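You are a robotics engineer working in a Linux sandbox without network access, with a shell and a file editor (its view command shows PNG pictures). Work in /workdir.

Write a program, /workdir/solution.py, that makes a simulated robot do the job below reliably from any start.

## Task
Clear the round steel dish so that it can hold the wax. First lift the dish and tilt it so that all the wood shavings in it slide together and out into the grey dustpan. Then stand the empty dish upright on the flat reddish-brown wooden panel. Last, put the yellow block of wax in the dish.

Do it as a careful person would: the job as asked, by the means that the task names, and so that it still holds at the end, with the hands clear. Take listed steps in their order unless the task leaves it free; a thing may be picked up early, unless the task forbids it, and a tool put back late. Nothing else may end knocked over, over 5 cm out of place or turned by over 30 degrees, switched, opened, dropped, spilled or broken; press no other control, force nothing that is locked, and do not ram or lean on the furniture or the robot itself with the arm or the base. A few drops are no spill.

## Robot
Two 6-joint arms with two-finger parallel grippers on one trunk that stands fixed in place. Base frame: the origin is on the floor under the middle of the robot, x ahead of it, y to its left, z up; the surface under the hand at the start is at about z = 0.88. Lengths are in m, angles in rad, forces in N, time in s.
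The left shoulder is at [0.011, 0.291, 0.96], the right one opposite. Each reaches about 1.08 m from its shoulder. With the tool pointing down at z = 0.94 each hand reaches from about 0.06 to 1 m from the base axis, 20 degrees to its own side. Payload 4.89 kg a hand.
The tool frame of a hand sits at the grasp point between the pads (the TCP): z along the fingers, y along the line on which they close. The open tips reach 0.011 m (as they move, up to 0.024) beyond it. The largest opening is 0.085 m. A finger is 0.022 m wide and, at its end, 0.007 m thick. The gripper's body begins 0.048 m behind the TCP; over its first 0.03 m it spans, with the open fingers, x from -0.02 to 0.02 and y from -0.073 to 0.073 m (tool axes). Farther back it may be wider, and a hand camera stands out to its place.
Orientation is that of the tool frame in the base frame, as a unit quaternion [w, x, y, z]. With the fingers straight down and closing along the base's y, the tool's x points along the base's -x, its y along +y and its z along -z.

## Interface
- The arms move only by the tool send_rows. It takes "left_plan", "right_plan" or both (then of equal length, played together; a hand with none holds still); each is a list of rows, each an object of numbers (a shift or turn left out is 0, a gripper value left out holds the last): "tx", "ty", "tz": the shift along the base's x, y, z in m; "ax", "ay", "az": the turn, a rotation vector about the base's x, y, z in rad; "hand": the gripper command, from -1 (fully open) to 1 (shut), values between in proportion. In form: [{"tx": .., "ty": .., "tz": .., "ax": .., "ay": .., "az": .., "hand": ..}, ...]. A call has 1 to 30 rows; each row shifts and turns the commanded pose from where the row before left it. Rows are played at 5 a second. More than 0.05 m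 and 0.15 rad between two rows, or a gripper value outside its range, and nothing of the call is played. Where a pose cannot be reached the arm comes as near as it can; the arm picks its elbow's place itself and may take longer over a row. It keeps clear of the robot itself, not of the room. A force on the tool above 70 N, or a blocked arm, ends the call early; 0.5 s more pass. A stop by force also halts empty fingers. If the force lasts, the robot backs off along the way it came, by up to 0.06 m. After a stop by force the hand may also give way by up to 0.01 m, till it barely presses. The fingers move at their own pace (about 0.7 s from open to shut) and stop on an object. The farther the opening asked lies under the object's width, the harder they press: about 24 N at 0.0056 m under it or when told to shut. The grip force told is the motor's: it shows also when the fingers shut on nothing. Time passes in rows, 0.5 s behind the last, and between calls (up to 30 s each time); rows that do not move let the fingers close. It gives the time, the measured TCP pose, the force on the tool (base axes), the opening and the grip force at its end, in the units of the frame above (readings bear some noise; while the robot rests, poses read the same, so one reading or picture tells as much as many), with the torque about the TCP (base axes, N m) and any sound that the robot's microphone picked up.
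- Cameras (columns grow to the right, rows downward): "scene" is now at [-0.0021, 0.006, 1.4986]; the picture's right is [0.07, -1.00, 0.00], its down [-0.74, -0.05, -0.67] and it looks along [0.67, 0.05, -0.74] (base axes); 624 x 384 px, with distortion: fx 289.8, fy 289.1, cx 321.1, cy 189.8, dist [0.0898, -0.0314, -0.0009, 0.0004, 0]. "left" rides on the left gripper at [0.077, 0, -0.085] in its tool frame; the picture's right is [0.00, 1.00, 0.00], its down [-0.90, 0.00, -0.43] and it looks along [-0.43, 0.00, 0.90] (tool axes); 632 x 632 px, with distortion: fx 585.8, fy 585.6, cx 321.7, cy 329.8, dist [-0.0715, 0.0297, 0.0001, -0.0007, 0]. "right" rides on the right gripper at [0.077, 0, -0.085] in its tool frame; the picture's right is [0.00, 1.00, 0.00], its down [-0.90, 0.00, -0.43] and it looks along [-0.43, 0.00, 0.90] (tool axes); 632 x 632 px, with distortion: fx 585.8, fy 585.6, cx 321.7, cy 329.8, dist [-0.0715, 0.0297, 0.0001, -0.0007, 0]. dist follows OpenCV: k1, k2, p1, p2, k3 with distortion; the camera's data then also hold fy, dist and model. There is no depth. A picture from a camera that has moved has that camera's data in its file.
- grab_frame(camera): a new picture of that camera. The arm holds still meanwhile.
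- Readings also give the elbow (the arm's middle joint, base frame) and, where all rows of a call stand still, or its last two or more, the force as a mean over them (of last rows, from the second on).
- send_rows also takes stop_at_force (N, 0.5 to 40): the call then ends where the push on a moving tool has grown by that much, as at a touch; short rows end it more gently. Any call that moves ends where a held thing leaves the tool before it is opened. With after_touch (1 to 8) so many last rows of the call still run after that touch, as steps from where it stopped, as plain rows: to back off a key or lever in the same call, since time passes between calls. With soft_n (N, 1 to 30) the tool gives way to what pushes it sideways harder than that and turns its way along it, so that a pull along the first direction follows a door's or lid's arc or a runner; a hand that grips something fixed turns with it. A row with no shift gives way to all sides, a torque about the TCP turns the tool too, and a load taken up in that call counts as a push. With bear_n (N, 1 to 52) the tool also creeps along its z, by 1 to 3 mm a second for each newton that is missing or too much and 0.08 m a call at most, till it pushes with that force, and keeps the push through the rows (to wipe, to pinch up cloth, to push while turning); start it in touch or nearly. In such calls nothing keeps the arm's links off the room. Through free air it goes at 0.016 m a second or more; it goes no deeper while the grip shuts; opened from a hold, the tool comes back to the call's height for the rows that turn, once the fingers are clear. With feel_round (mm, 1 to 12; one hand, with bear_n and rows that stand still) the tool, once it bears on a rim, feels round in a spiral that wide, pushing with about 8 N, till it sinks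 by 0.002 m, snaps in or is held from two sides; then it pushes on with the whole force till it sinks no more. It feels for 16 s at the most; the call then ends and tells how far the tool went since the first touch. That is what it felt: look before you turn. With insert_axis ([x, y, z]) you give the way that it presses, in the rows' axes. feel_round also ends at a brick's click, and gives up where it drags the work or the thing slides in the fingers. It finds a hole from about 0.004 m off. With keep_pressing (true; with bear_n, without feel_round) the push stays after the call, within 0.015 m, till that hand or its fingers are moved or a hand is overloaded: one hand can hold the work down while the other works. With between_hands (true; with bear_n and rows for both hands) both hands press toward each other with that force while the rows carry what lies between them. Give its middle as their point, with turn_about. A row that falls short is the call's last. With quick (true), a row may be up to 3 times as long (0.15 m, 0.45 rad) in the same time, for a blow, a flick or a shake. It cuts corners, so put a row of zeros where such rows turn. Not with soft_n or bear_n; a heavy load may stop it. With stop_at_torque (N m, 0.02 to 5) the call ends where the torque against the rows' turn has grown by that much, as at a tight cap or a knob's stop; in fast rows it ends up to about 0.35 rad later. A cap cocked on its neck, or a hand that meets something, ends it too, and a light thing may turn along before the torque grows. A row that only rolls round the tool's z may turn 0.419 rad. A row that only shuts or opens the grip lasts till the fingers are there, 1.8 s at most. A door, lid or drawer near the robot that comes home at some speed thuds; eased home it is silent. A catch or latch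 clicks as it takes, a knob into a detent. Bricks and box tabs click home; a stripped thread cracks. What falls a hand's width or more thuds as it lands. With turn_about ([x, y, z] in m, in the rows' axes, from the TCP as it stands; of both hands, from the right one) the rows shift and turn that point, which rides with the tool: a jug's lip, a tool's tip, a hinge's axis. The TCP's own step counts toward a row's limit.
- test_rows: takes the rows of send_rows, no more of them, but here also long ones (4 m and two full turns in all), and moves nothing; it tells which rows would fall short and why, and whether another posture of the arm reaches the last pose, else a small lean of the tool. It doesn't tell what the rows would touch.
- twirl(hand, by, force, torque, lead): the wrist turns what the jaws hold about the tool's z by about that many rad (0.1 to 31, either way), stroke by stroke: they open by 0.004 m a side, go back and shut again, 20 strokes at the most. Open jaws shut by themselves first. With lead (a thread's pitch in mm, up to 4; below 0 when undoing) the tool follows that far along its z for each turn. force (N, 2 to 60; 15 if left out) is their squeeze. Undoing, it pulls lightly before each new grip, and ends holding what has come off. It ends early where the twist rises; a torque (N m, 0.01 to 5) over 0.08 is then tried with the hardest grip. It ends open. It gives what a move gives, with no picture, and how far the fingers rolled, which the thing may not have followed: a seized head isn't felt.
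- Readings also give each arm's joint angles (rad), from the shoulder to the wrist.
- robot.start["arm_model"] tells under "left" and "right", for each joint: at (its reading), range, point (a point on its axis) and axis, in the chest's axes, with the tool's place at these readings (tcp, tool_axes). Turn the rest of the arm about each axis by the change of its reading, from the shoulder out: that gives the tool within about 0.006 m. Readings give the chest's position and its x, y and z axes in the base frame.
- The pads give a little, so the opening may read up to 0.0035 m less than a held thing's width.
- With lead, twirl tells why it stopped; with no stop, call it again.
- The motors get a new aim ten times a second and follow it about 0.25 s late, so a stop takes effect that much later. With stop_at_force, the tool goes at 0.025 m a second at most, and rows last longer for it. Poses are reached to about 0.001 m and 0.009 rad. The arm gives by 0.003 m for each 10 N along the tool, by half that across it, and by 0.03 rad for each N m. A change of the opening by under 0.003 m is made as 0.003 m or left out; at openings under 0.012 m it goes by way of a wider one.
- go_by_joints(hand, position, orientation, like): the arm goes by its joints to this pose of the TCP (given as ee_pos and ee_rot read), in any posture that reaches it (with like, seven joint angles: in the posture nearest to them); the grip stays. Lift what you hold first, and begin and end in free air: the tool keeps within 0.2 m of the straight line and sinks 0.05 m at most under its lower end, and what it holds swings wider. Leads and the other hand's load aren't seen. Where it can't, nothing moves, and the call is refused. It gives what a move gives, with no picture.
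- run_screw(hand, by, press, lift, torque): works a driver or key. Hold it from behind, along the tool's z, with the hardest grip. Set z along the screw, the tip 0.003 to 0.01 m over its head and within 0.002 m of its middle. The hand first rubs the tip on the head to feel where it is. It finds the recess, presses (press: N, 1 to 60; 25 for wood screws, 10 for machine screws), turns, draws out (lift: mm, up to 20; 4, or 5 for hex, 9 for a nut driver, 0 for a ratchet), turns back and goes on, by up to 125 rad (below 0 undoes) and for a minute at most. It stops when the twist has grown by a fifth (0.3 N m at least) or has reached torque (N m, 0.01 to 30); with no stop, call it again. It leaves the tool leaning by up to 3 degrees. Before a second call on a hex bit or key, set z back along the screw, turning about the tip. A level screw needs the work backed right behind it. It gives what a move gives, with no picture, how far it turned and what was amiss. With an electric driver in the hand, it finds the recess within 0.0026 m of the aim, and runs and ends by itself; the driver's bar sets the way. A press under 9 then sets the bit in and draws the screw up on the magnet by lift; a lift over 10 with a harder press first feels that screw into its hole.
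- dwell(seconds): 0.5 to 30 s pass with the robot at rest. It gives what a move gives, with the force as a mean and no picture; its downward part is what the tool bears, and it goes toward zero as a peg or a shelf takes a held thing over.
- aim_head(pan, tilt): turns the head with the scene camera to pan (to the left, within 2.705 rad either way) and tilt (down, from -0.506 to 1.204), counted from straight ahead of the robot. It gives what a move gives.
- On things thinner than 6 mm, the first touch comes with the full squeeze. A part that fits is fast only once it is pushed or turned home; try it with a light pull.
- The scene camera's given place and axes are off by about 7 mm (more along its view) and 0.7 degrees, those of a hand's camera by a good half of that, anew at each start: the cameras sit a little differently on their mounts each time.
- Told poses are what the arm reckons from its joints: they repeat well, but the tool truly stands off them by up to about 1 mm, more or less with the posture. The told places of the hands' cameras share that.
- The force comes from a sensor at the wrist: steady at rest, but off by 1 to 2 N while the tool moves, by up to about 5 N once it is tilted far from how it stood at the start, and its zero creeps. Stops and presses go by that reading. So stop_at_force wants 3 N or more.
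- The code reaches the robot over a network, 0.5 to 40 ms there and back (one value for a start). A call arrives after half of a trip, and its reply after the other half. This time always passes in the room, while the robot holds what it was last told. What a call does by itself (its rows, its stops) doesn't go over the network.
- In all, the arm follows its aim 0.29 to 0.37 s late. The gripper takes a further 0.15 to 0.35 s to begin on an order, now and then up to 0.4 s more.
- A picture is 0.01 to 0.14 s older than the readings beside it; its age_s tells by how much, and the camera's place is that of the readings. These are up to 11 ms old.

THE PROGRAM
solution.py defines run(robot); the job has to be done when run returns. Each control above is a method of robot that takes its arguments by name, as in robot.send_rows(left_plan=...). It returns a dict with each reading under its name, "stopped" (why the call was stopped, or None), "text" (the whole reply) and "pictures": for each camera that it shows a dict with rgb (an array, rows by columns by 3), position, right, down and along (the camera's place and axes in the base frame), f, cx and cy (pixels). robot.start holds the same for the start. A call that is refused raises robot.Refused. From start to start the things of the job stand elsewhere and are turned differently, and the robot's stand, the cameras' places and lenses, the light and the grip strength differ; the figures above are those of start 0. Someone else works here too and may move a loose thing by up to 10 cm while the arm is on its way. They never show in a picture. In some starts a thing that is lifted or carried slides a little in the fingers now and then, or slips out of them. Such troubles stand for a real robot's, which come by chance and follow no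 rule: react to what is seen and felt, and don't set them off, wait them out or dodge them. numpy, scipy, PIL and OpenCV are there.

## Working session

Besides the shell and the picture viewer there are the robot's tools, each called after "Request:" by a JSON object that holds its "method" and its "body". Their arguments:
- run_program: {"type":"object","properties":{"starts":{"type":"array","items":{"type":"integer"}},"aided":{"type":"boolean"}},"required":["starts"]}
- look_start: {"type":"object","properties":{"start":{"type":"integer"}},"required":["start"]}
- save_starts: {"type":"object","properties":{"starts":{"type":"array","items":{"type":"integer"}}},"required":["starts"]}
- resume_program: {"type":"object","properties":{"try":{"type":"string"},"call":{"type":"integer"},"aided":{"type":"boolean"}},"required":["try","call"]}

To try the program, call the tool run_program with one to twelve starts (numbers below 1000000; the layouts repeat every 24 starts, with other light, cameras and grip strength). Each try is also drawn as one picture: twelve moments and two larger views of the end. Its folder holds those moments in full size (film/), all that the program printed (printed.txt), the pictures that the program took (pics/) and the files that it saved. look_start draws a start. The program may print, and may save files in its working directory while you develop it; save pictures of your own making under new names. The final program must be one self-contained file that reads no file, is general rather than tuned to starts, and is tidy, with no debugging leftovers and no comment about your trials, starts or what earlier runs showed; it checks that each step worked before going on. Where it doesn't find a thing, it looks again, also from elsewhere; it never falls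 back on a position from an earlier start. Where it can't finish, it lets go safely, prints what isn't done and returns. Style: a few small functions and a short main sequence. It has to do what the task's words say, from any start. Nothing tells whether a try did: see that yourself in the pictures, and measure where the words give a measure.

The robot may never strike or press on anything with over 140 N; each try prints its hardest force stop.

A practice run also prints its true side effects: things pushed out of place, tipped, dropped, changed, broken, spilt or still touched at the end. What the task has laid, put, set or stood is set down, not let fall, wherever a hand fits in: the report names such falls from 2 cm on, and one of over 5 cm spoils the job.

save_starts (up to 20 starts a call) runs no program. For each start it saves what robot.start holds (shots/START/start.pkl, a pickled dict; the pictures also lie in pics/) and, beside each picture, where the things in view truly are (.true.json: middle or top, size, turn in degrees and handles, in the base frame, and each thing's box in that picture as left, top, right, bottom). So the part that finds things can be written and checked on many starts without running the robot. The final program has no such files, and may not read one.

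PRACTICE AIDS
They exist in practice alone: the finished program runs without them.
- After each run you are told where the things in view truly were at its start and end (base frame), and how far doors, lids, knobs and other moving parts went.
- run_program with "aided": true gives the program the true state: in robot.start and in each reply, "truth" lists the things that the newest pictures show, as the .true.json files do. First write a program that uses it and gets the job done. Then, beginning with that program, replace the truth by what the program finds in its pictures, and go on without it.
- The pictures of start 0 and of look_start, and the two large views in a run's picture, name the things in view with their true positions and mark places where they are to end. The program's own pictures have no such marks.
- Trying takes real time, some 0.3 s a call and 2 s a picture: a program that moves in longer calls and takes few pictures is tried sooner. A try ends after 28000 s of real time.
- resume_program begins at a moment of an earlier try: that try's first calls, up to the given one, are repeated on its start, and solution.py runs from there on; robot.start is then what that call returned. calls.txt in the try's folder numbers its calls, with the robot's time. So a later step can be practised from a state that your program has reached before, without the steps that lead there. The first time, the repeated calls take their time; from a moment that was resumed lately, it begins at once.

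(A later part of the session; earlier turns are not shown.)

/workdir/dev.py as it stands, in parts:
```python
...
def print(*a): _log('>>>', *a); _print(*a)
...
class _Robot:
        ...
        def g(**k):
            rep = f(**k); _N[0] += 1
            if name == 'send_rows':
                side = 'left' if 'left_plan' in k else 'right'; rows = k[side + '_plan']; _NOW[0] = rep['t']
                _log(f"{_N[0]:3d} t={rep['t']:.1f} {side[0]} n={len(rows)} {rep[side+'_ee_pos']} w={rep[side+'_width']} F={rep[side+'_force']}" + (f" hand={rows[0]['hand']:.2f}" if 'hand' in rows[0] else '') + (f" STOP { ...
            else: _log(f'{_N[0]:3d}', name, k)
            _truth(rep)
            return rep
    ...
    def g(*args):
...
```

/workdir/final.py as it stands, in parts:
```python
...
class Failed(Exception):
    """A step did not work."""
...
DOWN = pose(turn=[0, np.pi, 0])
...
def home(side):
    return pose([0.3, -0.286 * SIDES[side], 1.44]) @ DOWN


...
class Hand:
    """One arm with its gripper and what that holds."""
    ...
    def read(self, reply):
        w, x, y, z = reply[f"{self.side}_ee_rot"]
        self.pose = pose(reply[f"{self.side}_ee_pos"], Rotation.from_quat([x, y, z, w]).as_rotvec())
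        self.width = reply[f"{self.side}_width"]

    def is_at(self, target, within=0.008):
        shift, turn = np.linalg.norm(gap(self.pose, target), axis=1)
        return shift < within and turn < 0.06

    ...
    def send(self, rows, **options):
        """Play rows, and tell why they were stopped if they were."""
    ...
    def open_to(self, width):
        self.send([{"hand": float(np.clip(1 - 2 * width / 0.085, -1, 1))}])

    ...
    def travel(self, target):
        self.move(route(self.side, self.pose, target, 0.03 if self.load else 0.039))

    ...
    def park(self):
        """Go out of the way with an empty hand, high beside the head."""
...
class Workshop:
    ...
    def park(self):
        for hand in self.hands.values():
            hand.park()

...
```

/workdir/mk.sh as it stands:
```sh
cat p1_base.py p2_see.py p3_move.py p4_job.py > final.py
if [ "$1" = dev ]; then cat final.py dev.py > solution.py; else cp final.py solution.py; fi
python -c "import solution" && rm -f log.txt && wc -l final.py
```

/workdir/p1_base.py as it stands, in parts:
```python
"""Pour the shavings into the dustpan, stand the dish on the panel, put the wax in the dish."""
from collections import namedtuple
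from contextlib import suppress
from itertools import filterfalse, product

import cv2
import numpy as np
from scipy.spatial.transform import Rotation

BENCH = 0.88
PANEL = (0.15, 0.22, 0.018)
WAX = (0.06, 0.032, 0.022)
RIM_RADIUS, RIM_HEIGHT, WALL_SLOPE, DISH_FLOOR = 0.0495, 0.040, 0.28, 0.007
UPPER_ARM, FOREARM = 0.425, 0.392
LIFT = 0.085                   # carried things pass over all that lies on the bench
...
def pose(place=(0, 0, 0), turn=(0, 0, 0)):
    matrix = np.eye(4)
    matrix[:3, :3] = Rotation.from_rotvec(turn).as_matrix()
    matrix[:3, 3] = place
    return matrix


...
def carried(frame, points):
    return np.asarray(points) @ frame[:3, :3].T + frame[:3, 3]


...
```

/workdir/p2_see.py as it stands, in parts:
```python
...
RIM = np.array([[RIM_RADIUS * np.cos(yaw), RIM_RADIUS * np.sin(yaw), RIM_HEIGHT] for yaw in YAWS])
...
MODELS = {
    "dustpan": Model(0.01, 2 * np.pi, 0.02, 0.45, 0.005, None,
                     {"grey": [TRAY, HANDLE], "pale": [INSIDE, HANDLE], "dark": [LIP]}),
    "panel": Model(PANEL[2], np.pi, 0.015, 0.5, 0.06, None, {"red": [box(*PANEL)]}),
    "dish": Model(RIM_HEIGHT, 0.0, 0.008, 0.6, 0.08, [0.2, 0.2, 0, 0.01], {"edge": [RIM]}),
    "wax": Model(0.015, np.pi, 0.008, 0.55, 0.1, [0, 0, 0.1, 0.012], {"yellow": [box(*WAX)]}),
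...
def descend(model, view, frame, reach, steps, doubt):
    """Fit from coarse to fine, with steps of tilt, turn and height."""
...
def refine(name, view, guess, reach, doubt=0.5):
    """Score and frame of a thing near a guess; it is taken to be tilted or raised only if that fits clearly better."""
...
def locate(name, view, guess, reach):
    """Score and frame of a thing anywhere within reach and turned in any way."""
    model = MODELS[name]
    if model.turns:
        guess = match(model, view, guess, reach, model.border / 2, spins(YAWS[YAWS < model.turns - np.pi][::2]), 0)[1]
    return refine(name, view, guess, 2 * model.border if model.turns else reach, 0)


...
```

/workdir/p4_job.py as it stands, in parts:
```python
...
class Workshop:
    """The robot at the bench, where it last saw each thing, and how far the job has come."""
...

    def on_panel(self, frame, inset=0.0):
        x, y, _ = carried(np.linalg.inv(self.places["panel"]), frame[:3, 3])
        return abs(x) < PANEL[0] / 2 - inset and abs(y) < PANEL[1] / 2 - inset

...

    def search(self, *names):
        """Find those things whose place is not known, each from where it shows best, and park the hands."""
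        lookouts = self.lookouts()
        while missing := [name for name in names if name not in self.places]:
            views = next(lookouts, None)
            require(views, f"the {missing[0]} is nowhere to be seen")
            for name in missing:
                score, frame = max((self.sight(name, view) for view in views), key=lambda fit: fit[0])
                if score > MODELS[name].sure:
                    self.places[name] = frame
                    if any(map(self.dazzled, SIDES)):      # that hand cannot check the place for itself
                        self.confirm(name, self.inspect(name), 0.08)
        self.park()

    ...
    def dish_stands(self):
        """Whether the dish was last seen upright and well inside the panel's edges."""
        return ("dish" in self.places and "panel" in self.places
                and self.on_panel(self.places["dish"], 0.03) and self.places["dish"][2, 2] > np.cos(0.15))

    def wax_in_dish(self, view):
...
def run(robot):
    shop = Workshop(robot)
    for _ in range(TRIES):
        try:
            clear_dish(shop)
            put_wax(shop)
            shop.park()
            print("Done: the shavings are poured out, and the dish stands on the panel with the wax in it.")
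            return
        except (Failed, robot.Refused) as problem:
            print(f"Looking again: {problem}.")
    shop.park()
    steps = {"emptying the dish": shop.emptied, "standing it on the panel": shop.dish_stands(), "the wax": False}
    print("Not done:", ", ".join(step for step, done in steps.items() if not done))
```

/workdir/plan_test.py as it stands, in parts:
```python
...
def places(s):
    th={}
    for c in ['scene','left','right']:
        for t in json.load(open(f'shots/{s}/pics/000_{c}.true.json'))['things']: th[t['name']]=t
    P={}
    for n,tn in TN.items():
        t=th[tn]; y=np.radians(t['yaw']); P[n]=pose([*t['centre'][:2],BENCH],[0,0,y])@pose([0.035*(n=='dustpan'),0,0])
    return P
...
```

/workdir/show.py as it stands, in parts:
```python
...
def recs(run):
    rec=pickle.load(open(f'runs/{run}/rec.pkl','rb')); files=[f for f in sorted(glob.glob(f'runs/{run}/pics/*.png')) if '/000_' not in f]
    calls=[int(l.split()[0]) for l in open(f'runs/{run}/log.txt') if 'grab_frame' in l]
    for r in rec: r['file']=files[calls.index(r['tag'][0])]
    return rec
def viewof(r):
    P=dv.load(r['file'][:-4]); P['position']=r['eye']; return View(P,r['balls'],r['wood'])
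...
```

```bash
cd /workdir && ls runs/029_start108; for f in $(grep -l "dish slipped" runs/*/log.txt); do echo == $f; grep -E "GRIP dish|T dish|left the tool|dish slipped" $f | grep -B5 "dish slipped" | cut -c1-110 | tail -6; done 2>/dev/null | head -90; ls -d runs/*/log.txt | wc -l
```

```text
calls.txt
film
film.png
log.txt
pics
printed.txt
rec.pkl
solution.py
== runs/008_start30/log.txt
        T dish [0.681, 0.224, 0.958] yaw 145.0 tilt 80
        T dish [0.701, 0.248, 1.021] yaw 123.0 tilt 113
        T dish [0.664, 0.208, 0.987] yaw 171.0 tilt 4
 39 t=77.0 l n=19 [0.3677, -0.0542, 1.0118] w=0.0 F=[-0.4, -0.5, 1.7] STOP stopped in row 13 (left hand): the 
        T dish [0.448, 0.006, 0.9] yaw 153.0 tilt 0
>>> clear_dish: the dish slipped out of the fingers
== runs/008_start32/log.txt
        T dish [0.349, -0.205, 0.988] yaw 76.0 tilt 4
        T dish [0.379, -0.216, 0.958] yaw 62.0 tilt 78
        T dish [0.406, -0.233, 1.018] yaw 50.0 tilt 114
 18 t=41.8 r n=29 [0.326, -0.2321, 1.0415] w=0.0 F=[0.7, 0.4, 0.2] STOP stopped in row 22 (right hand): the he
        T dish [0.354, -0.204, 0.904] yaw 75.0 tilt 0
>>> clear_dish: the dish slipped out of the fingers
== runs/009_start26/log.txt
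        T dish [0.892, -0.165, 0.902] yaw -134.0 tilt 3
        T dish [0.892, -0.165, 0.9] yaw -132.0 tilt 0
      GRIP dish right lean 21 room +0.014 cam +0.24 yaw 100 ('dustpan', 'panel')
 61 t=149.9 r n=8 [0.87, -0.2083, 0.9845] w=0.0 F=[-0.2, 0.3, 0.7] STOP stopped in row 6 (right hand): the hel
        T dish [0.895, -0.16, 0.9] yaw -135.0 tilt 0
>>> Looking again: the dish slipped out of the fingers.
== runs/019_start30/log.txt
      GRIP dish left lean 16 room +0.062 cam -0.00 yaw -125 ('panel',)
        T dish [0.592, 0.098, 0.903] yaw -153.0 tilt 5
        T dish [0.593, 0.099, 0.984] yaw -154.0 tilt 6
 32 t=105.5 l n=16 [0.3939, -0.1257, 1.0159] w=0.0 F=[2.5, 0.6, 0.2] STOP stopped in row 12 (left hand): the h
        T dish [0.418, -0.073, 0.9] yaw 178.0 tilt 0
>>> Looking again: the dish slipped out of the fingers.
== runs/026_start89/log.txt
        T dish [0.515, -0.18, 0.961] yaw 135.0 tilt 56
        T dish [0.55, -0.149, 1.021] yaw 128.0 tilt 113
        T dish [0.508, -0.185, 0.986] yaw 141.0 tilt 7
 26 t=77.7 l n=21 [0.6314, 0.0603, 1.0103] w=0.0 F=[-0.3, 0.7, 0.4] STOP stopped in row 10 (left hand): the he
        T dish [0.647, 0.014, 0.901] yaw 162.0 tilt 0
>>> Looking again: the dish slipped out of the fingers.
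104
```

```bash
cd /workdir && cat >> dev.py <<'E'
_DROP = [True]
_empty0 = Workshop.looks_empty
def _empty(self, hand):
    if _DROP[0]:
        _DROP[0] = False; hand.load = None; hand.open_to(0.03); hand.send([{}] * 4)
        raise Failed('STAGED drop')
    return _empty0(self, hand)
Workshop.looks_empty = _empty
E
sh mk.sh dev
```

```text
735 final.py
```

Request:
{"method": "run_program", "body": {"starts": [109,110,111,113,114,115], "aided": true}}

```text
start 109: the program ran to its end; ended at 192 s after 80 calls; force stops 0; side effects: none; picture: runs/030_start109/film.png
truly, at the start (base frame, m): steel oil dish middle [0.914, -0.293, 0.9], turned 96.0 degrees; dustpan middle [0.493, -0.281, 0.912], turned 159.0 degrees; wood shaving middle [0.919, -0.277, 0.896], turned 96.0 degrees; wood shaving middle [0.919, -0.306, 0.893], turned 98.0 degrees; wood shaving middle [0.887, -0.295, 0.895], turned 96.0 degrees; cherry panel middle [0.918, -0.095, 0.889], turned -10.0 degrees; beeswax block middle [0.527, 0.171, 0.891], turned -43.0 degrees; sanding block middle [0.56, 0.06, 0.895], turned -100.0 degrees; diamond sharpening stone middle [0.55, 0.35, 0.893], turned -179.0 degrees; short pine board middle [0.373, 0.37, 0.89], turned 180.0 degrees; leather strop middle [0.679, 0.306, 0.888], turned 179.0 degrees
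truly, at the end (base frame, m): steel oil dish middle [0.918, -0.101, 0.918], turned -145.0 degrees; dustpan middle [0.493, -0.281, 0.912], turned 159.0 degrees; wood shaving middle [0.469, -0.249, 0.894], turned -10.0 degrees; wood shaving middle [0.471, -0.272, 0.89], turned 163.0 degrees; wood shaving middle [0.459, -0.296, 0.892], turned 72.0 degrees; cherry panel middle [0.918, -0.095, 0.889], turned -10.0 degrees; beeswax block middle [0.918, -0.101, 0.916], turned -5.0 degrees
Looking again: STAGED drop.
Looking again: the wax slipped out of the fingers.
Done: the shavings are poured out, and the dish stands on the panel with the wax in it.

start 110: the program ran to its end; ended at 275 s after 121 calls; force stops 0; side effects: oil dish was dropped, not set down; picture: runs/030_start110/film.png
truly, at the start (base frame, m): steel oil dish middle [0.608, -0.207, 0.9], turned -93.0 degrees; dustpan middle [0.355, -0.163, 0.912], turned 66.0 degrees; wood shaving middle [0.601, -0.222, 0.896], turned -92.0 degrees; wood shaving middle [0.606, -0.193, 0.893], turned -92.0 degrees; wood shaving middle [0.635, -0.209, 0.895], turned -93.0 degrees; cherry panel middle [0.86, 0.28, 0.889], turned 66.0 degrees; beeswax block middle [0.816, 0.062, 0.891], turned 4.0 degrees; sanding block middle [0.51, 0.16, 0.895], turned -100.0 degrees
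truly, at the end (base frame, m): steel oil dish middle [0.303, -0.127, 0.904], turned -85.0 degrees; dustpan middle [0.354, -0.163, 0.912], turned 66.0 degrees; wood shaving middle [0.415, -0.13, 0.893], turned -141.0 degrees; wood shaving middle [0.384, -0.09, 0.891], turned 140.0 degrees; wood shaving middle [0.38, -0.151, 0.894], turned 46.0 degrees; cherry panel middle [0.86, 0.28, 0.889], turned 66.0 degrees; beeswax block middle [0.816, 0.062, 0.891], turned 4.0 degrees
Looking again: STAGED drop.
Looking again: the dish is not where it should be.
Looking again: the dish is not where it should be.
Looking again: the dish is not where it should be.
Looking again: the dish is not where it should be.
Looking again: the dish is not where it should be.
Looking again: the dish is not where it should be.
Looking again: the dish is not where it should be.
Looking again: the dish is not where it should be.
Looking again: the dish is not where it should be.
Not done: emptying the dish, standing it on the panel, the wax

start 111: the program ran to its end; ended at 163 s after 67 calls; force stops 0; side effects: none; picture: runs/030_start111/film.png
truly, at the start (base frame, m): steel oil dish middle [0.741, -0.16, 0.9], turned 176.0 degrees; dustpan middle [0.416, -0.121, 0.912], turned 74.0 degrees; wood shaving middle [0.726, -0.153, 0.896], turned 177.0 degrees; wood shaving middle [0.755, -0.157, 0.893], turned 178.0 degrees; wood shaving middle [0.739, -0.187, 0.895], turned 176.0 degrees; cherry panel middle [0.837, 0.192, 0.889], turned -25.0 degrees; beeswax block middle [0.702, -0.036, 0.891], turned 157.0 degrees; sanding block middle [0.51, 0.16, 0.895], turned -100.0 degrees
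truly, at the end (base frame, m): steel oil dish middle [0.837, 0.189, 0.918], turned -36.0 degrees; dustpan middle [0.416, -0.121, 0.912], turned 74.0 degrees; wood shaving middle [0.497, -0.119, 0.894], turned -12.0 degrees; wood shaving middle [0.439, -0.068, 0.89], turned -109.0 degrees; wood shaving middle [0.438, -0.145, 0.893], turned 105.0 degrees; cherry panel middle [0.837, 0.192, 0.889], turned -25.0 degrees; beeswax block middle [0.837, 0.189, 0.916], turned 175.0 degrees
Looking again: STAGED drop.
Done: the shavings are poured out, and the dish stands on the panel with the wax in it.

start 113: the program ran to its end; ended at 171 s after 67 calls; force stops 0; side effects: none; picture: runs/030_start113/film.png
truly, at the start (base frame, m): steel oil dish middle [0.865, -0.197, 0.9], turned 81.0 degrees; dustpan middle [0.522, -0.118, 0.912], turned -29.0 degrees; wood shaving middle [0.874, -0.183, 0.896], turned 82.0 degrees; wood shaving middle [0.866, -0.211, 0.893], turned 83.0 degrees; wood shaving middle [0.839, -0.193, 0.895], turned 82.0 degrees; cherry panel middle [0.85, 0.343, 0.889], turned -48.0 degrees; beeswax block middle [0.84, 0.153, 0.891], turned -41.0 degrees; sanding block middle [0.51, 0.16, 0.895], turned -100.0 degrees; diamond sharpening stone middle [0.5, 0.45, 0.893], turned -179.0 degrees; leather strop middle [0.629, 0.406, 0.888], turned 179.0 degrees; short pine board middle [0.323, 0.47, 0.89], turned 180.0 degrees
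truly, at the end (base frame, m): steel oil dish middle [0.845, 0.345, 0.918], turned 19.0 degrees; dustpan middle [0.522, -0.118, 0.912], turned -29.0 degrees; wood shaving middle [0.603, -0.117, 0.895], turned 34.0 degrees; wood shaving middle [0.62, -0.174, 0.891], turned 117.0 degrees; wood shaving middle [0.544, -0.111, 0.892], turned -106.0 degrees; cherry panel middle [0.85, 0.343, 0.889], turned -48.0 degrees; beeswax block middle [0.844, 0.345, 0.916], turned -27.0 degrees
Looking again: STAGED drop.
Done: the shavings are poured out, and the dish stands on the panel with the wax in it.

start 114: the program ran to its end; ended at 178 s after 68 calls; force stops 0; side effects: none; picture: runs/030_start114/film.png
truly, at the start (base frame, m): steel oil dish middle [0.81, -0.253, 0.9], turned 59.0 degrees; dustpan middle [0.55, -0.245, 0.912], turned -66.0 degrees; wood shaving middle [0.823, -0.243, 0.896], turned 59.0 degrees; wood shaving middle [0.806, -0.267, 0.893], turned 61.0 degrees; wood shaving middle [0.787, -0.239, 0.895], turned 59.0 degrees; cherry panel middle [0.931, 0.219, 0.889], turned 171.0 degrees; beeswax block middle [0.782, -0.075, 0.891], turned 139.0 degrees; sanding block middle [0.56, 0.06, 0.895], turned -100.0 degrees
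truly, at the end (base frame, m): steel oil dish middle [0.923, 0.182, 0.918], turned -9.0 degrees; dustpan middle [0.55, -0.245, 0.912], turned -66.0 degrees; wood shaving middle [0.601, -0.28, 0.894], turned 171.0 degrees; wood shaving middle [0.611, -0.243, 0.89], turned 99.0 degrees; wood shaving middle [0.615, -0.316, 0.893], turned -129.0 degrees; cherry panel middle [0.931, 0.219, 0.889], turned 171.0 degrees; beeswax block middle [0.924, 0.182, 0.916], turned 156.0 degrees
Looking again: STAGED drop.
Done: the shavings are poured out, and the dish stands on the panel with the wax in it.

start 115: the program ran to its end; ended at 189 s after 80 calls; force stops 0; side effects: none; picture: runs/030_start115/film.png
truly, at the start (base frame, m): steel oil dish middle [0.914, -0.2, 0.9], turned 166.0 degrees; dustpan middle [0.411, -0.201, 0.912], turned 87.0 degrees; wood shaving middle [0.9, -0.19, 0.896], turned 166.0 degrees; wood shaving middle [0.928, -0.2, 0.893], turned 168.0 degrees; wood shaving middle [0.907, -0.226, 0.895], turned 166.0 degrees; cherry panel middle [0.797, 0.001, 0.889], turned -173.0 degrees; beeswax block middle [0.64, 0.1, 0.891], turned 180.0 degrees; sanding block middle [0.51, 0.11, 0.895], turned -100.0 degrees; diamond sharpening stone middle [0.5, 0.4, 0.893], turned -179.0 degrees
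truly, at the end (base frame, m): steel oil dish middle [0.795, 0.0, 0.918], turned -82.0 degrees; dustpan middle [0.411, -0.201, 0.912], turned 87.0 degrees; wood shaving middle [0.426, -0.165, 0.896], turned -88.0 degrees; wood shaving middle [0.427, -0.134, 0.89], turned -89.0 degrees; wood shaving middle [0.4, -0.188, 0.892], turned -52.0 degrees; cherry panel middle [0.797, 0.001, 0.889], turned -173.0 degrees; beeswax block middle [0.796, 0.0, 0.916], turned 176.0 degrees
Looking again: STAGED drop.
Looking again: the dish slipped out of the fingers.
Done: the shavings are poured out, and the dish stands on the panel with the wax in it.
```

```bash
cd /workdir && sed -n '/STAGED/,$p' runs/030_start110/log.txt | grep -v grab_frame | cut -c1-130 | head -22; for s in 109 111 113 114 115; do sed -n '/STAGED/,$p' runs/030_start$s/log.txt | grep -E "(locate|refine) dish" | head -5 | sed 's/.*dish (//; s/).*score/ /; s/moved.*err//' | tr '\n' ';'; echo; done; c=$(sed -n '/STAGED/,$p' runs/030_start110/log.txt | grep "refine dish" | head -2 | sed 's/.*(\([0-9]*\),.*/\1/' | tr '\n' ',' | sed 's/,$//'); python show.py 030_start110:$c
```

```text
>>> Looking again: STAGED drop.
 22 t=60.2 l n=16 [0.2986, 0.2854, 1.4399] w=0.0299 F=[0.0, -0.1, -0.6]
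      locate dish (23, 'scene') [ 0.299 -0.128  0.88 ] tilt 0 score 0.74 moved 346 err [-4. -1.]
      locate dish (24, 'right') [ 0.298 -0.125  0.88 ] tilt 0 score 0.76 moved 345 err [-5.  2.]
      locate dish (25, 'left') [0.473 0.168 0.912] tilt 23 score 0.40 moved 223 err [178. 295.]
      GRIP dish left lean 16 room +0.023 cam -0.00 yaw 150 ('dustpan', 'panel')
 26 t=67.5 l n=1 [0.299, 0.2852, 1.4399] w=0.0202 F=[0.0, -0.5, -0.7] hand=0.53
 27 t=71.4 l n=16 [0.3679, -0.1659, 1.0381] w=0.0202 F=[-1.1, 0.9, -0.2]
      refine dish (28, 'left') [ 0.301 -0.125  0.88 ] tilt 0 score 0.28 moved 3 err [-2.  2.]
 29 t=76.5 l n=17 [0.351, -0.1535, 0.9565] w=0.0202 F=[-0.6, -0.4, -0.5]
      refine dish (30, 'left') [ 0.303 -0.123  0.88 ] tilt 0 score 0.06 moved 3 err [0. 4.]
>>> Looking again: the dish is not where it should be.
 31 t=78.7 l n=1 [0.351, -0.1535, 0.9566] w=0.0328 F=[-0.8, -0.1, -0.3] hand=0.22
 32 t=80.8 l n=7 [0.3795, -0.1698, 1.0725] w=0.0328 F=[-0.7, 0.1, -1.9]
 33 t=84.7 l n=16 [0.2993, 0.2859, 1.4395] w=0.0328 F=[-0.9, 0.4, -1.1]
      locate dish (34, 'scene') [ 0.3   -0.128  0.88 ] tilt 0 score 0.76 moved 345 err [-3. -1.]
      locate dish (35, 'right') [ 0.298 -0.125  0.88 ] tilt 0 score 0.77 moved 345 err [-5.  2.]
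      locate dish (36, 'left') [0.488 0.39  0.88 ] tilt 0 score 0.31 moved 412 err [185. 517.]
      GRIP dish left lean 16 room +0.023 cam -0.00 yaw 150 ('dustpan', 'panel')
 37 t=91.4 l n=1 [0.2996, 0.2859, 1.4396] w=0.0202 F=[-0.9, 0.0, -1.1] hand=0.53
 38 t=95.3 l n=16 [0.368, -0.1645, 1.0378] w=0.0202 F=[-1.0, -0.2, -1.0]
      refine dish (39, 'left') [ 0.302 -0.125  0.88 ] tilt 0 score 0.27 moved 4 err [-1.  2.]
23, 'scene'  0.80  [ 8. -5.];24, 'right'  0.89  [-2.  1.];25, 'left'  0.46  [168. 306.];28, 'right'  0.45  [ 1. -2.];30, 'right'  0.31  [ 2. -3.];
23, 'scene'  0.81  [-2. -4.];24, 'right'  0.84  [7. 2.];25, 'left'  0.66  [-2.  0.];28, 'right'  0.41  [ 1. -2.];30, 'right'  0.25  [ 2. -2.];
23, 'scene'  0.87  [-22.  -5.];24, 'right'  0.72  [0. 3.];25, 'left'  0.45  [-22. 343.];28, 'left'  0.31  [-1.  0.];30, 'left'  0.19  [-2.  2.];
24, 'scene'  0.82  [-2. 10.];25, 'right'  0.72  [-2.  2.];26, 'left'  0.44  [ 23. 352.];29, 'right'  0.35  [-3. -1.];31, 'right'  0.19  [-3. -1.];
23, 'scene'  0.82  [-5. -1.];24, 'right'  0.78  [ 1. -1.];25, 'left'  0.45  [ 99. 230.];28, 'right'  0.34  [ 2. -2.];30, 'right'  0.20  [ 3. -3.];
```

View /workdir/v.png

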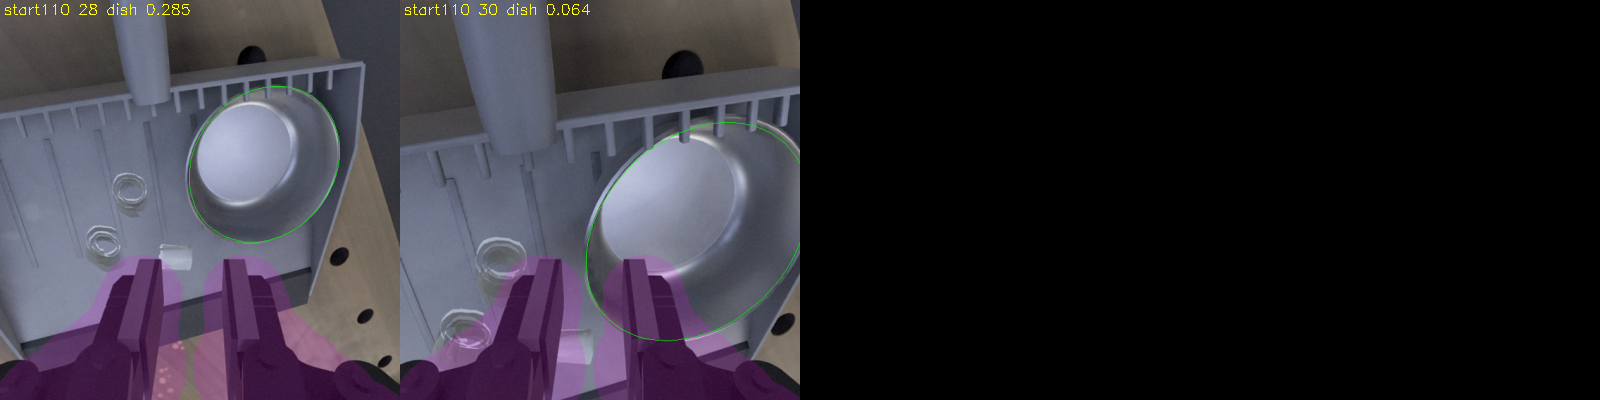

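```bash
cd /workdir && cat > t32.py <<'E'
from show import *
cv2.setNumThreads(1)
out=[]
for run in sorted(glob.glob('runs/030_*')+glob.glob('runs/029_start178')+glob.glob('runs/020_start90')+glob.glob('runs/016_*')+glob.glob('runs/014_*')+glob.glob('runs/012_*')):
    for r in recs(run[5:]):
        if r['kind']=='refine' and r['name'] in('dish','wax') and r['score']<0.21:
            m=MODELS[r['name']]; v=viewof(r)
            p=descend(m,v,r['guess'],r['args'][0],[0,0,0.1*bool(m.turns),0],0.5); f=descend(m,v,r['guess'],r['args'][0],m.upsets,0.5)
            t=r['truth']['centre']; e=lambda F:(round(1000*np.linalg.norm(F[:2,3]-t[:2])),round(1000*(F[2,3]-t[2]+(0.02 if r['name']=='dish' else 0.011))),round(np.degrees(np.arccos(min(1,F[2,2])))))
            print(run[5:],r['tag'][0],r['name'],f'plain {p[0]:.2f}',e(p[1]),f'free {f[0]:.2f}',e(f[1]),flush=True)
E
python t32.py | awk '!(/start110/ && ++n>2)'
```

```text
012_start26 36 wax plain -0.32 (50, 0, 0) free -0.19 (44, 27, 0)
012_start34 36 wax plain -0.49 (84, 0, 0) free -0.49 (84, 0, 0)
012_start50 36 wax plain -0.49 (79, 0, 0) free -0.49 (79, 0, 0)
014_start61 36 wax plain -0.20 (100, 0, 0) free -0.21 (51, 33, 0)
014_start66 37 wax plain -0.20 (116, 0, 0) free -0.00 (115, 42, 0)
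016_start73 37 wax plain -0.12 (29, 0, 0) free -0.12 (29, 0, 0)
020_start90 35 dish plain -0.05 (53, 0, 0) free -0.00 (52, 3, 16)
029_start178 36 wax plain -0.20 (88, 0, 0) free 0.01 (89, 42, 0)
030_start110 30 dish plain 0.06 (4, -4, 0) free -0.02 (12, -3, 12)
030_start110 41 dish plain -0.17 (18, -4, 0) free 0.07 (8, 6, 3)
030_start113 30 dish plain 0.19 (3, -4, 0) free 0.20 (4, -4, 3)
030_start113 66 wax plain 0.20 (0, 0, 0) free 0.29 (9, -24, 0)
030_start114 31 dish plain 0.19 (3, -4, 0) free 0.21 (1, -1, 0)
030_start115 30 dish plain 0.20 (4, -5, 0) free 0.25 (1, -3, 0)
```

```bash
cd /workdir && cat > t33.py <<'E'
from show import *
for run in sorted(glob.glob('runs/030_*')):
    n=0
    for r in recs(run[5:]):
        if r['kind']=='refine' and r['name']=='dish' and abs(r['truth']['centre'][2]-0.904)<0.0025 and n<6:
            n+=1; g=r['guess'].copy(); g[2,3]=0.884
            p=refine('dish',viewof(r),g,r['args'][0]); t=r['truth']['centre']
            print(run[5:],r['tag'][0],t[2],f"was {r['score']:.2f} now {p[0]:.2f}",np.round(1000*(p[1][:2,3]-t[:2])),round(p[1][2,3],3))
E
python t33.py
```

```text
030_start109 28 0.906 was 0.45 now 0.46 [ 4. -2.] 0.884
030_start109 30 0.906 was 0.31 now 0.30 [ 5. -3.] 0.884
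030_start110 28 0.904 was 0.28 now 0.26 [ 0. -1.] 0.884
030_start110 30 0.904 was 0.06 now 0.10 [0. 0.] 0.884
030_start110 39 0.904 was 0.27 now 0.26 [0. 0.] 0.884
030_start110 41 0.904 was 0.07 now 0.08 [0. 0.] 0.884
030_start110 50 0.904 was 0.29 now 0.28 [0. 0.] 0.884
030_start110 52 0.904 was 0.05 now 0.09 [0. 0.] 0.884
030_start111 28 0.905 was 0.41 now 0.42 [0. 1.] 0.884
030_start111 30 0.905 was 0.25 now 0.27 [0. 1.] 0.884
030_start113 28 0.904 was 0.31 now 0.27 [1. 0.] 0.884
030_start113 30 0.904 was 0.19 now 0.18 [1. 0.] 0.884
030_start114 29 0.904 was 0.35 now 0.34 [1. 0.] 0.884
030_start114 31 0.904 was 0.19 now 0.18 [1. 0.] 0.884
030_start115 28 0.905 was 0.34 now 0.36 [0. 0.] 0.884
030_start115 30 0.905 was 0.20 now 0.25 [0. 0.] 0.884
```

```bash
cd /workdir && python - <<'E'
def sub(f,a,b):
    s=open(f).read(); assert s.count(a)==1,(f,a,s.count(a)); open(f,'w').write(s.replace(a,b))
sub('p1_base.py','''RIM_RADIUS, RIM''','''GROUNDS = {"panel": PANEL, "dustpan": (0.2, 0.243, 0.004)}      # length, width and height of what a thing may lie on
RIM_RADIUS, RIM''')
sub('p2_see.py','0.008, 0.6, 0.08, [0.2','0.008, 0.6, 0.05, [0.2')
s=open('p4_job.py').read()
a=s.index('    def on_panel'); b=s.index('    def search')
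s=s[:a]+'''    def lies_on(self, ground, frame, inset=0.0):
        if ground not in self.places:
            return False
        x, y, _ = carried(np.linalg.inv(self.places[ground]), frame[:3, 3])
        return abs(x) < GROUNDS[ground][0] / 2 - inset and abs(y) < GROUNDS[ground][1] / 2 - inset

    def sight(self, name, view):
        """Score and frame of a thing anywhere on the bench, on the panel or in the dustpan."""
        score, frame = locate(name, view, pose([0.62, 0, BENCH]), 0.65)
        for ground, (_, _, height) in GROUNDS.items():
            if name not in GROUNDS and self.lies_on(ground, frame):
                return locate(name, view, pose([*frame[:2, 3], BENCH + height]), 0.08)
        return score, frame

'''+s[b:]
open('p4_job.py','w').write(s)
sub('p4_job.py','''        return ("dish" in self.places and "panel" in self.places
                and self.on_panel(self.places["dish"], 0.03) and self.places["dish"][2, 2] > np.cos(0.15))
''','''        dish = self.places.get("dish")
        return dish is not None and self.lies_on("panel", dish, 0.03) and dish[2, 2] > np.cos(0.15)
''')
sub('p4_job.py','''    steps = {"emptying the dish": shop.emptied, "standing it on the panel": shop.dish_stands(), "the wax": False}
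    print("Not done:", ", ".join(step for step, done in steps.items() if not done))
''','''    steps = ["emptying the dish", "standing the dish on the panel", "putting the wax in the dish"]
    done = 0 if not shop.emptied else 2 if shop.dish_stands() else 1
    print(f"Not done: {', '.join(steps[done:])}.")
''')
E
sh mk.sh dev
```

```text
740 final.py
```

Request:
{"method": "run_program", "body": {"starts": [110,116,117,118,119,120], "aided": true}}

```text
start 110: the program ran to its end; ended at 167 s after 67 calls; force stops 0; side effects: none; picture: runs/031_start110/film.png
truly, at the start (base frame, m): steel oil dish middle [0.608, -0.207, 0.9], turned -93.0 degrees; dustpan middle [0.355, -0.163, 0.912], turned 66.0 degrees; wood shaving middle [0.601, -0.222, 0.896], turned -92.0 degrees; wood shaving middle [0.606, -0.193, 0.893], turned -92.0 degrees; wood shaving middle [0.635, -0.209, 0.895], turned -93.0 degrees; cherry panel middle [0.86, 0.28, 0.889], turned 66.0 degrees; beeswax block middle [0.816, 0.062, 0.891], turned 4.0 degrees; sanding block middle [0.51, 0.16, 0.895], turned -100.0 degrees
truly, at the end (base frame, m): steel oil dish middle [0.861, 0.277, 0.918], turned -164.0 degrees; dustpan middle [0.355, -0.163, 0.912], turned 66.0 degrees; wood shaving middle [0.399, -0.184, 0.893], turned 173.0 degrees; wood shaving middle [0.405, -0.121, 0.89], turned -174.0 degrees; wood shaving middle [0.43, -0.118, 0.894], turned -66.0 degrees; cherry panel middle [0.86, 0.28, 0.889], turned 66.0 degrees; beeswax block middle [0.861, 0.278, 0.916], turned 21.0 degrees
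Looking again: STAGED drop.
Done: the shavings are poured out, and the dish stands on the panel with the wax in it.

start 116: the program ran to its end; ended at 171 s after 67 calls; force stops 0; side effects: none; picture: runs/031_start116/film.png
truly, at the start (base frame, m): steel oil dish middle [0.845, 0.103, 0.9], turned -50.0 degrees; dustpan middle [0.581, -0.141, 0.912], turned 96.0 degrees; wood shaving middle [0.85, 0.086, 0.896], turned -50.0 degrees; wood shaving middle [0.834, 0.111, 0.893], turned -48.0 degrees; wood shaving middle [0.866, 0.119, 0.895], turned -50.0 degrees; cherry panel middle [0.844, 0.365, 0.889], turned -144.0 degrees; beeswax block middle [0.767, -0.014, 0.891], turned 164.0 degrees; sanding block middle [0.51, 0.16, 0.895], turned -100.0 degrees; diamond sharpening stone middle [0.5, 0.45, 0.893], turned -179.0 degrees; leather strop middle [0.629, 0.406, 0.888], turned 179.0 degrees; short pine board middle [0.323, 0.47, 0.89], turned 180.0 degrees
truly, at the end (base frame, m): steel oil dish middle [0.842, 0.365, 0.918], turned 160.0 degrees; dustpan middle [0.58, -0.141, 0.912], turned 96.0 degrees; wood shaving middle [0.606, -0.108, 0.894], turned -102.0 degrees; wood shaving middle [0.579, -0.052, 0.891], turned 146.0 degrees; wood shaving middle [0.572, -0.081, 0.894], turned 158.0 degrees; cherry panel middle [0.844, 0.365, 0.889], turned -144.0 degrees; beeswax block middle [0.842, 0.365, 0.916], turned -164.0 degrees
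Looking again: STAGED drop.
Done: the shavings are poured out, and the dish stands on the panel with the wax in it.

start 117: the program ran to its end; ended at 169 s after 67 calls; force stops 0; side effects: none; picture: runs/031_start117/film.png
truly, at the start (base frame, m): steel oil dish middle [0.811, -0.175, 0.9], turned 159.0 degrees; dustpan middle [0.311, -0.08, 0.912], turned -85.0 degrees; wood shaving middle [0.798, -0.164, 0.896], turned 160.0 degrees; wood shaving middle [0.825, -0.176, 0.893], turned 161.0 degrees; wood shaving middle [0.801, -0.2, 0.895], turned 160.0 degrees; cherry panel middle [0.818, 0.191, 0.889], turned 18.0 degrees; beeswax block middle [0.778, 0.012, 0.891], turned -174.0 degrees; sanding block middle [0.51, 0.16, 0.895], turned -100.0 degrees
truly, at the end (base frame, m): steel oil dish middle [0.815, 0.191, 0.918], turned -4.0 degrees; dustpan middle [0.311, -0.08, 0.912], turned -85.0 degrees; wood shaving middle [0.33, -0.12, 0.894], turned -42.0 degrees; wood shaving middle [0.271, -0.061, 0.89], turned 19.0 degrees; wood shaving middle [0.26, -0.139, 0.892], turned -78.0 degrees; cherry panel middle [0.818, 0.191, 0.889], turned 18.0 degrees; beeswax block middle [0.815, 0.191, 0.916], turned -161.0 degrees
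Looking again: STAGED drop.
Done: the shavings are poured out, and the dish stands on the panel with the wax in it.

start 118: the program ran to its end; ended at 167 s after 67 calls; force stops 0; side effects: none; picture: runs/031_start118/film.png
truly, at the start (base frame, m): steel oil dish middle [0.87, -0.323, 0.9], turned -77.0 degrees; dustpan middle [0.492, -0.251, 0.912], turned -44.0 degrees; wood shaving middle [0.867, -0.34, 0.896], turned -77.0 degrees; wood shaving middle [0.863, -0.311, 0.893], turned -75.0 degrees; wood shaving middle [0.896, -0.318, 0.895], turned -77.0 degrees; cherry panel middle [0.848, 0.118, 0.889], turned -102.0 degrees; beeswax block middle [0.662, 0.017, 0.891], turned -67.0 degrees; sanding block middle [0.51, 0.06, 0.895], turned -100.0 degrees
truly, at the end (base frame, m): steel oil dish middle [0.849, 0.114, 0.918], turned -171.0 degrees; dustpan middle [0.492, -0.251, 0.912], turned -44.0 degrees; wood shaving middle [0.54, -0.334, 0.892], turned -136.0 degrees; wood shaving middle [0.525, -0.293, 0.89], turned 23.0 degrees; wood shaving middle [0.519, -0.274, 0.893], turned -162.0 degrees; cherry panel middle [0.848, 0.118, 0.889], turned -102.0 degrees; beeswax block middle [0.849, 0.114, 0.916], turned -53.0 degrees
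Looking again: STAGED drop.
Done: the shavings are poured out, and the dish stands on the panel with the wax in it.

start 119: the program ran to its end; ended at 169 s after 67 calls; force stops 0; side effects: none; picture: runs/031_start119/film.png
truly, at the start (base frame, m): steel oil dish middle [0.776, -0.212, 0.9], turned 164.0 degrees; dustpan middle [0.403, -0.095, 0.912], turned 178.0 degrees; wood shaving middle [0.762, -0.202, 0.896], turned 164.0 degrees; wood shaving middle [0.79, -0.213, 0.893], turned 166.0 degrees; wood shaving middle [0.768, -0.238, 0.895], turned 164.0 degrees; cherry panel middle [0.86, 0.25, 0.889], turned 153.0 degrees; beeswax block middle [0.681, 0.074, 0.891], turned -69.0 degrees; sanding block middle [0.51, 0.11, 0.895], turned -100.0 degrees; diamond sharpening stone middle [0.5, 0.4, 0.893], turned -179.0 degrees; leather strop middle [0.629, 0.356, 0.888], turned 179.0 degrees
truly, at the end (base frame, m): steel oil dish middle [0.862, 0.249, 0.918], turned 110.0 degrees; dustpan middle [0.403, -0.095, 0.912], turned 178.0 degrees; wood shaving middle [0.348, -0.066, 0.892], turned 151.0 degrees; wood shaving middle [0.355, -0.104, 0.894], turned 171.0 degrees; wood shaving middle [0.397, -0.106, 0.892], turned 72.0 degrees; cherry panel middle [0.86, 0.25, 0.889], turned 153.0 degrees; beeswax block middle [0.862, 0.249, 0.916], turned -52.0 degrees
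Looking again: STAGED drop.
Done: the shavings are poured out, and the dish stands on the panel with the wax in it.

start 120: the program ran to its end; ended at 182 s after 78 calls; force stops 0; side effects: none; picture: runs/031_start120/film.png
truly, at the start (base frame, m): steel oil dish middle [0.821, -0.253, 0.9], turned -53.0 degrees; dustpan middle [0.513, -0.141, 0.912], turned 159.0 degrees; wood shaving middle [0.826, -0.27, 0.896], turned -53.0 degrees; wood shaving middle [0.81, -0.244, 0.893], turned -51.0 degrees; wood shaving middle [0.843, -0.237, 0.895], turned -53.0 degrees; cherry panel middle [0.871, 0.247, 0.889], turned -99.0 degrees; beeswax block middle [0.538, 0.22, 0.891], turned 76.0 degrees
truly, at the end (base frame, m): steel oil dish middle [0.871, 0.246, 0.918], turned -38.0 degrees; dustpan middle [0.513, -0.141, 0.912], turned 159.0 degrees; wood shaving middle [0.526, -0.131, 0.892], turned -27.0 degrees; wood shaving middle [0.517, -0.106, 0.89], turned 13.0 degrees; wood shaving middle [0.534, -0.088, 0.892], turned -129.0 degrees; cherry panel middle [0.871, 0.247, 0.889], turned -99.0 degrees; beeswax block middle [0.872, 0.245, 0.916], turned 62.0 degrees
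Looking again: STAGED drop.
Looking again: the wax is not where it should be.
Done: the shavings are poured out, and the dish stands on the panel with the wax in it.
```

```bash
cd /workdir && sed -i '/^_DROP = \[True\]/,$d' dev.py && grep -l go_by_joints runs/*/log.txt; python - <<'E'
import ast,re,collections
src=open('final.py').read(); t=ast.parse(src)
names=[n.name for n in ast.walk(t) if isinstance(n,(ast.FunctionDef,ast.ClassDef))]+[x.id for n in t.body if isinstance(n,ast.Assign) for y in n.targets for x in ast.walk(y) if isinstance(x,ast.Name)]
print([n for n in names if len(re.findall(r'\b'+n+r'\b',src))<2])
print(sorted(((n.end_lineno-n.lineno+1,n.name) for n in ast.walk(t) if isinstance(n,ast.FunctionDef)),reverse=True)[:8], sum(isinstance(n,ast.FunctionDef) for n in ast.walk(t)))
E
cat final.py > solution.py; cat >> solution.py <<'E'


def run(robot):
    hand = Hand(robot, "left")
    hand.park()
    hand.travel(pose([0.6, 0.1, 1.1], [0, 0, 1.0]) @ DOWN)
    follow, hand.follow = hand.follow, lambda *a, **k: None
    hand.park()
    print(hand.is_at(home("left")), hand.pose[:3, 3], robot.dwell(seconds=0.5)["left_joint angles"], robot.start["left_joint angles"])
E
```

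```text
['run']
[(22, 'posture'), (20, 'colours_at'), (19, 'match'), (17, 'deliver'), (16, 'pick'), (15, 'run'), (14, 'best_turn'), (13, 'search')] 80
```

Request:
{"method": "run_program", "body": {"starts": [0], "aided": true}}

```text
start 0: the program ran to its end; ended at 9 s after 4 calls; force stops 0; side effects: none; picture: runs/032_start0/film.png
truly, at the start (base frame, m): steel oil dish middle [0.821, -0.253, 0.9], turned -53.0 degrees; dustpan middle [0.513, -0.141, 0.912], turned 159.0 degrees; wood shaving middle [0.825, -0.27, 0.896], turned -53.0 degrees; wood shaving middle [0.81, -0.245, 0.893], turned -51.0 degrees; wood shaving middle [0.843, -0.238, 0.895], turned -53.0 degrees; cherry panel middle [0.871, 0.247, 0.889], turned -99.0 degrees; beeswax block middle [0.538, 0.22, 0.891], turned 76.0 degrees
truly, at the end (base frame, m): steel oil dish middle [0.821, -0.253, 0.9], turned -53.0 degrees; dustpan middle [0.513, -0.141, 0.912], turned 159.0 degrees; wood shaving middle [0.825, -0.27, 0.896], turned -53.0 degrees; wood shaving middle [0.81, -0.245, 0.893], turned -51.0 degrees; wood shaving middle [0.843, -0.238, 0.895], turned -53.0 degrees; cherry panel middle [0.871, 0.247, 0.889], turned -99.0 degrees; beeswax block middle [0.538, 0.22, 0.891], turned 76.0 degrees
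True [0.2996 0.2862 1.4403] [0.0, -0.237, 0.0, 0.899, 0.66, 1.571, 0.005] [0.365, -0.227, 0.0, 1.386, 1.155, 1.571, 0.367]
```

```bash
cd /workdir && python - <<'E'
def sub(f,a,b):
    s=open(f).read(); assert s.count(a)==1,(f,a,s.count(a)); open(f,'w').write(s.replace(a,b))
sub('p1_base.py','''"""Pour the shavings into the dustpan, stand the dish on the panel, put the wax in the dish."""
''','''"""Pour the shavings into the dustpan, stand the dish on the panel, put the wax in the dish.

Things are found by fitting their outlines to the pictures, first from afar and again from the hand that goes to them.
A step that does not work raises Failed; the robot then looks again and takes the job up where it stands.
Poses and frames are 4 x 4 matrices in the base frame. The main sequence is run(), at the end.
"""
''')
sub('p1_base.py','''BENCH = 0.88
PANEL = (0.15, 0.22, 0.018)
WAX = (0.06, 0.032, 0.022)
GROUNDS = {"panel": PANEL, "dustpan": (0.2, 0.243, 0.004)}      # length, width and height of what a thing may lie on
''','''BENCH = 0.88
PANEL = (0.15, 0.22, 0.018)    # sizes along x, y and z of a thing's own frame
WAX = (0.06, 0.032, 0.022)
GROUNDS = {"panel": PANEL, "dustpan": (0.2, 0.243, 0.004)}      # what a thing may lie on
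''')
E
sh mk.sh; awk 'length>120{print FILENAME": "FNR": "length}' solution.py; grep -nE "open\(|truth|pickle|start [0-9]|TODO|debug" solution.py; grep -n "print(" solution.py; md5sum solution.py
```

```text
745 final.py
738:            print("Done: the shavings are poured out, and the dish stands on the panel with the wax in it.")
741:            print(f"Looking again: {problem}.")
745:    print(f"Not done: {', '.join(steps[done:])}.")
f3f508e45cc3903782af4f5948fdd334  solution.py
```

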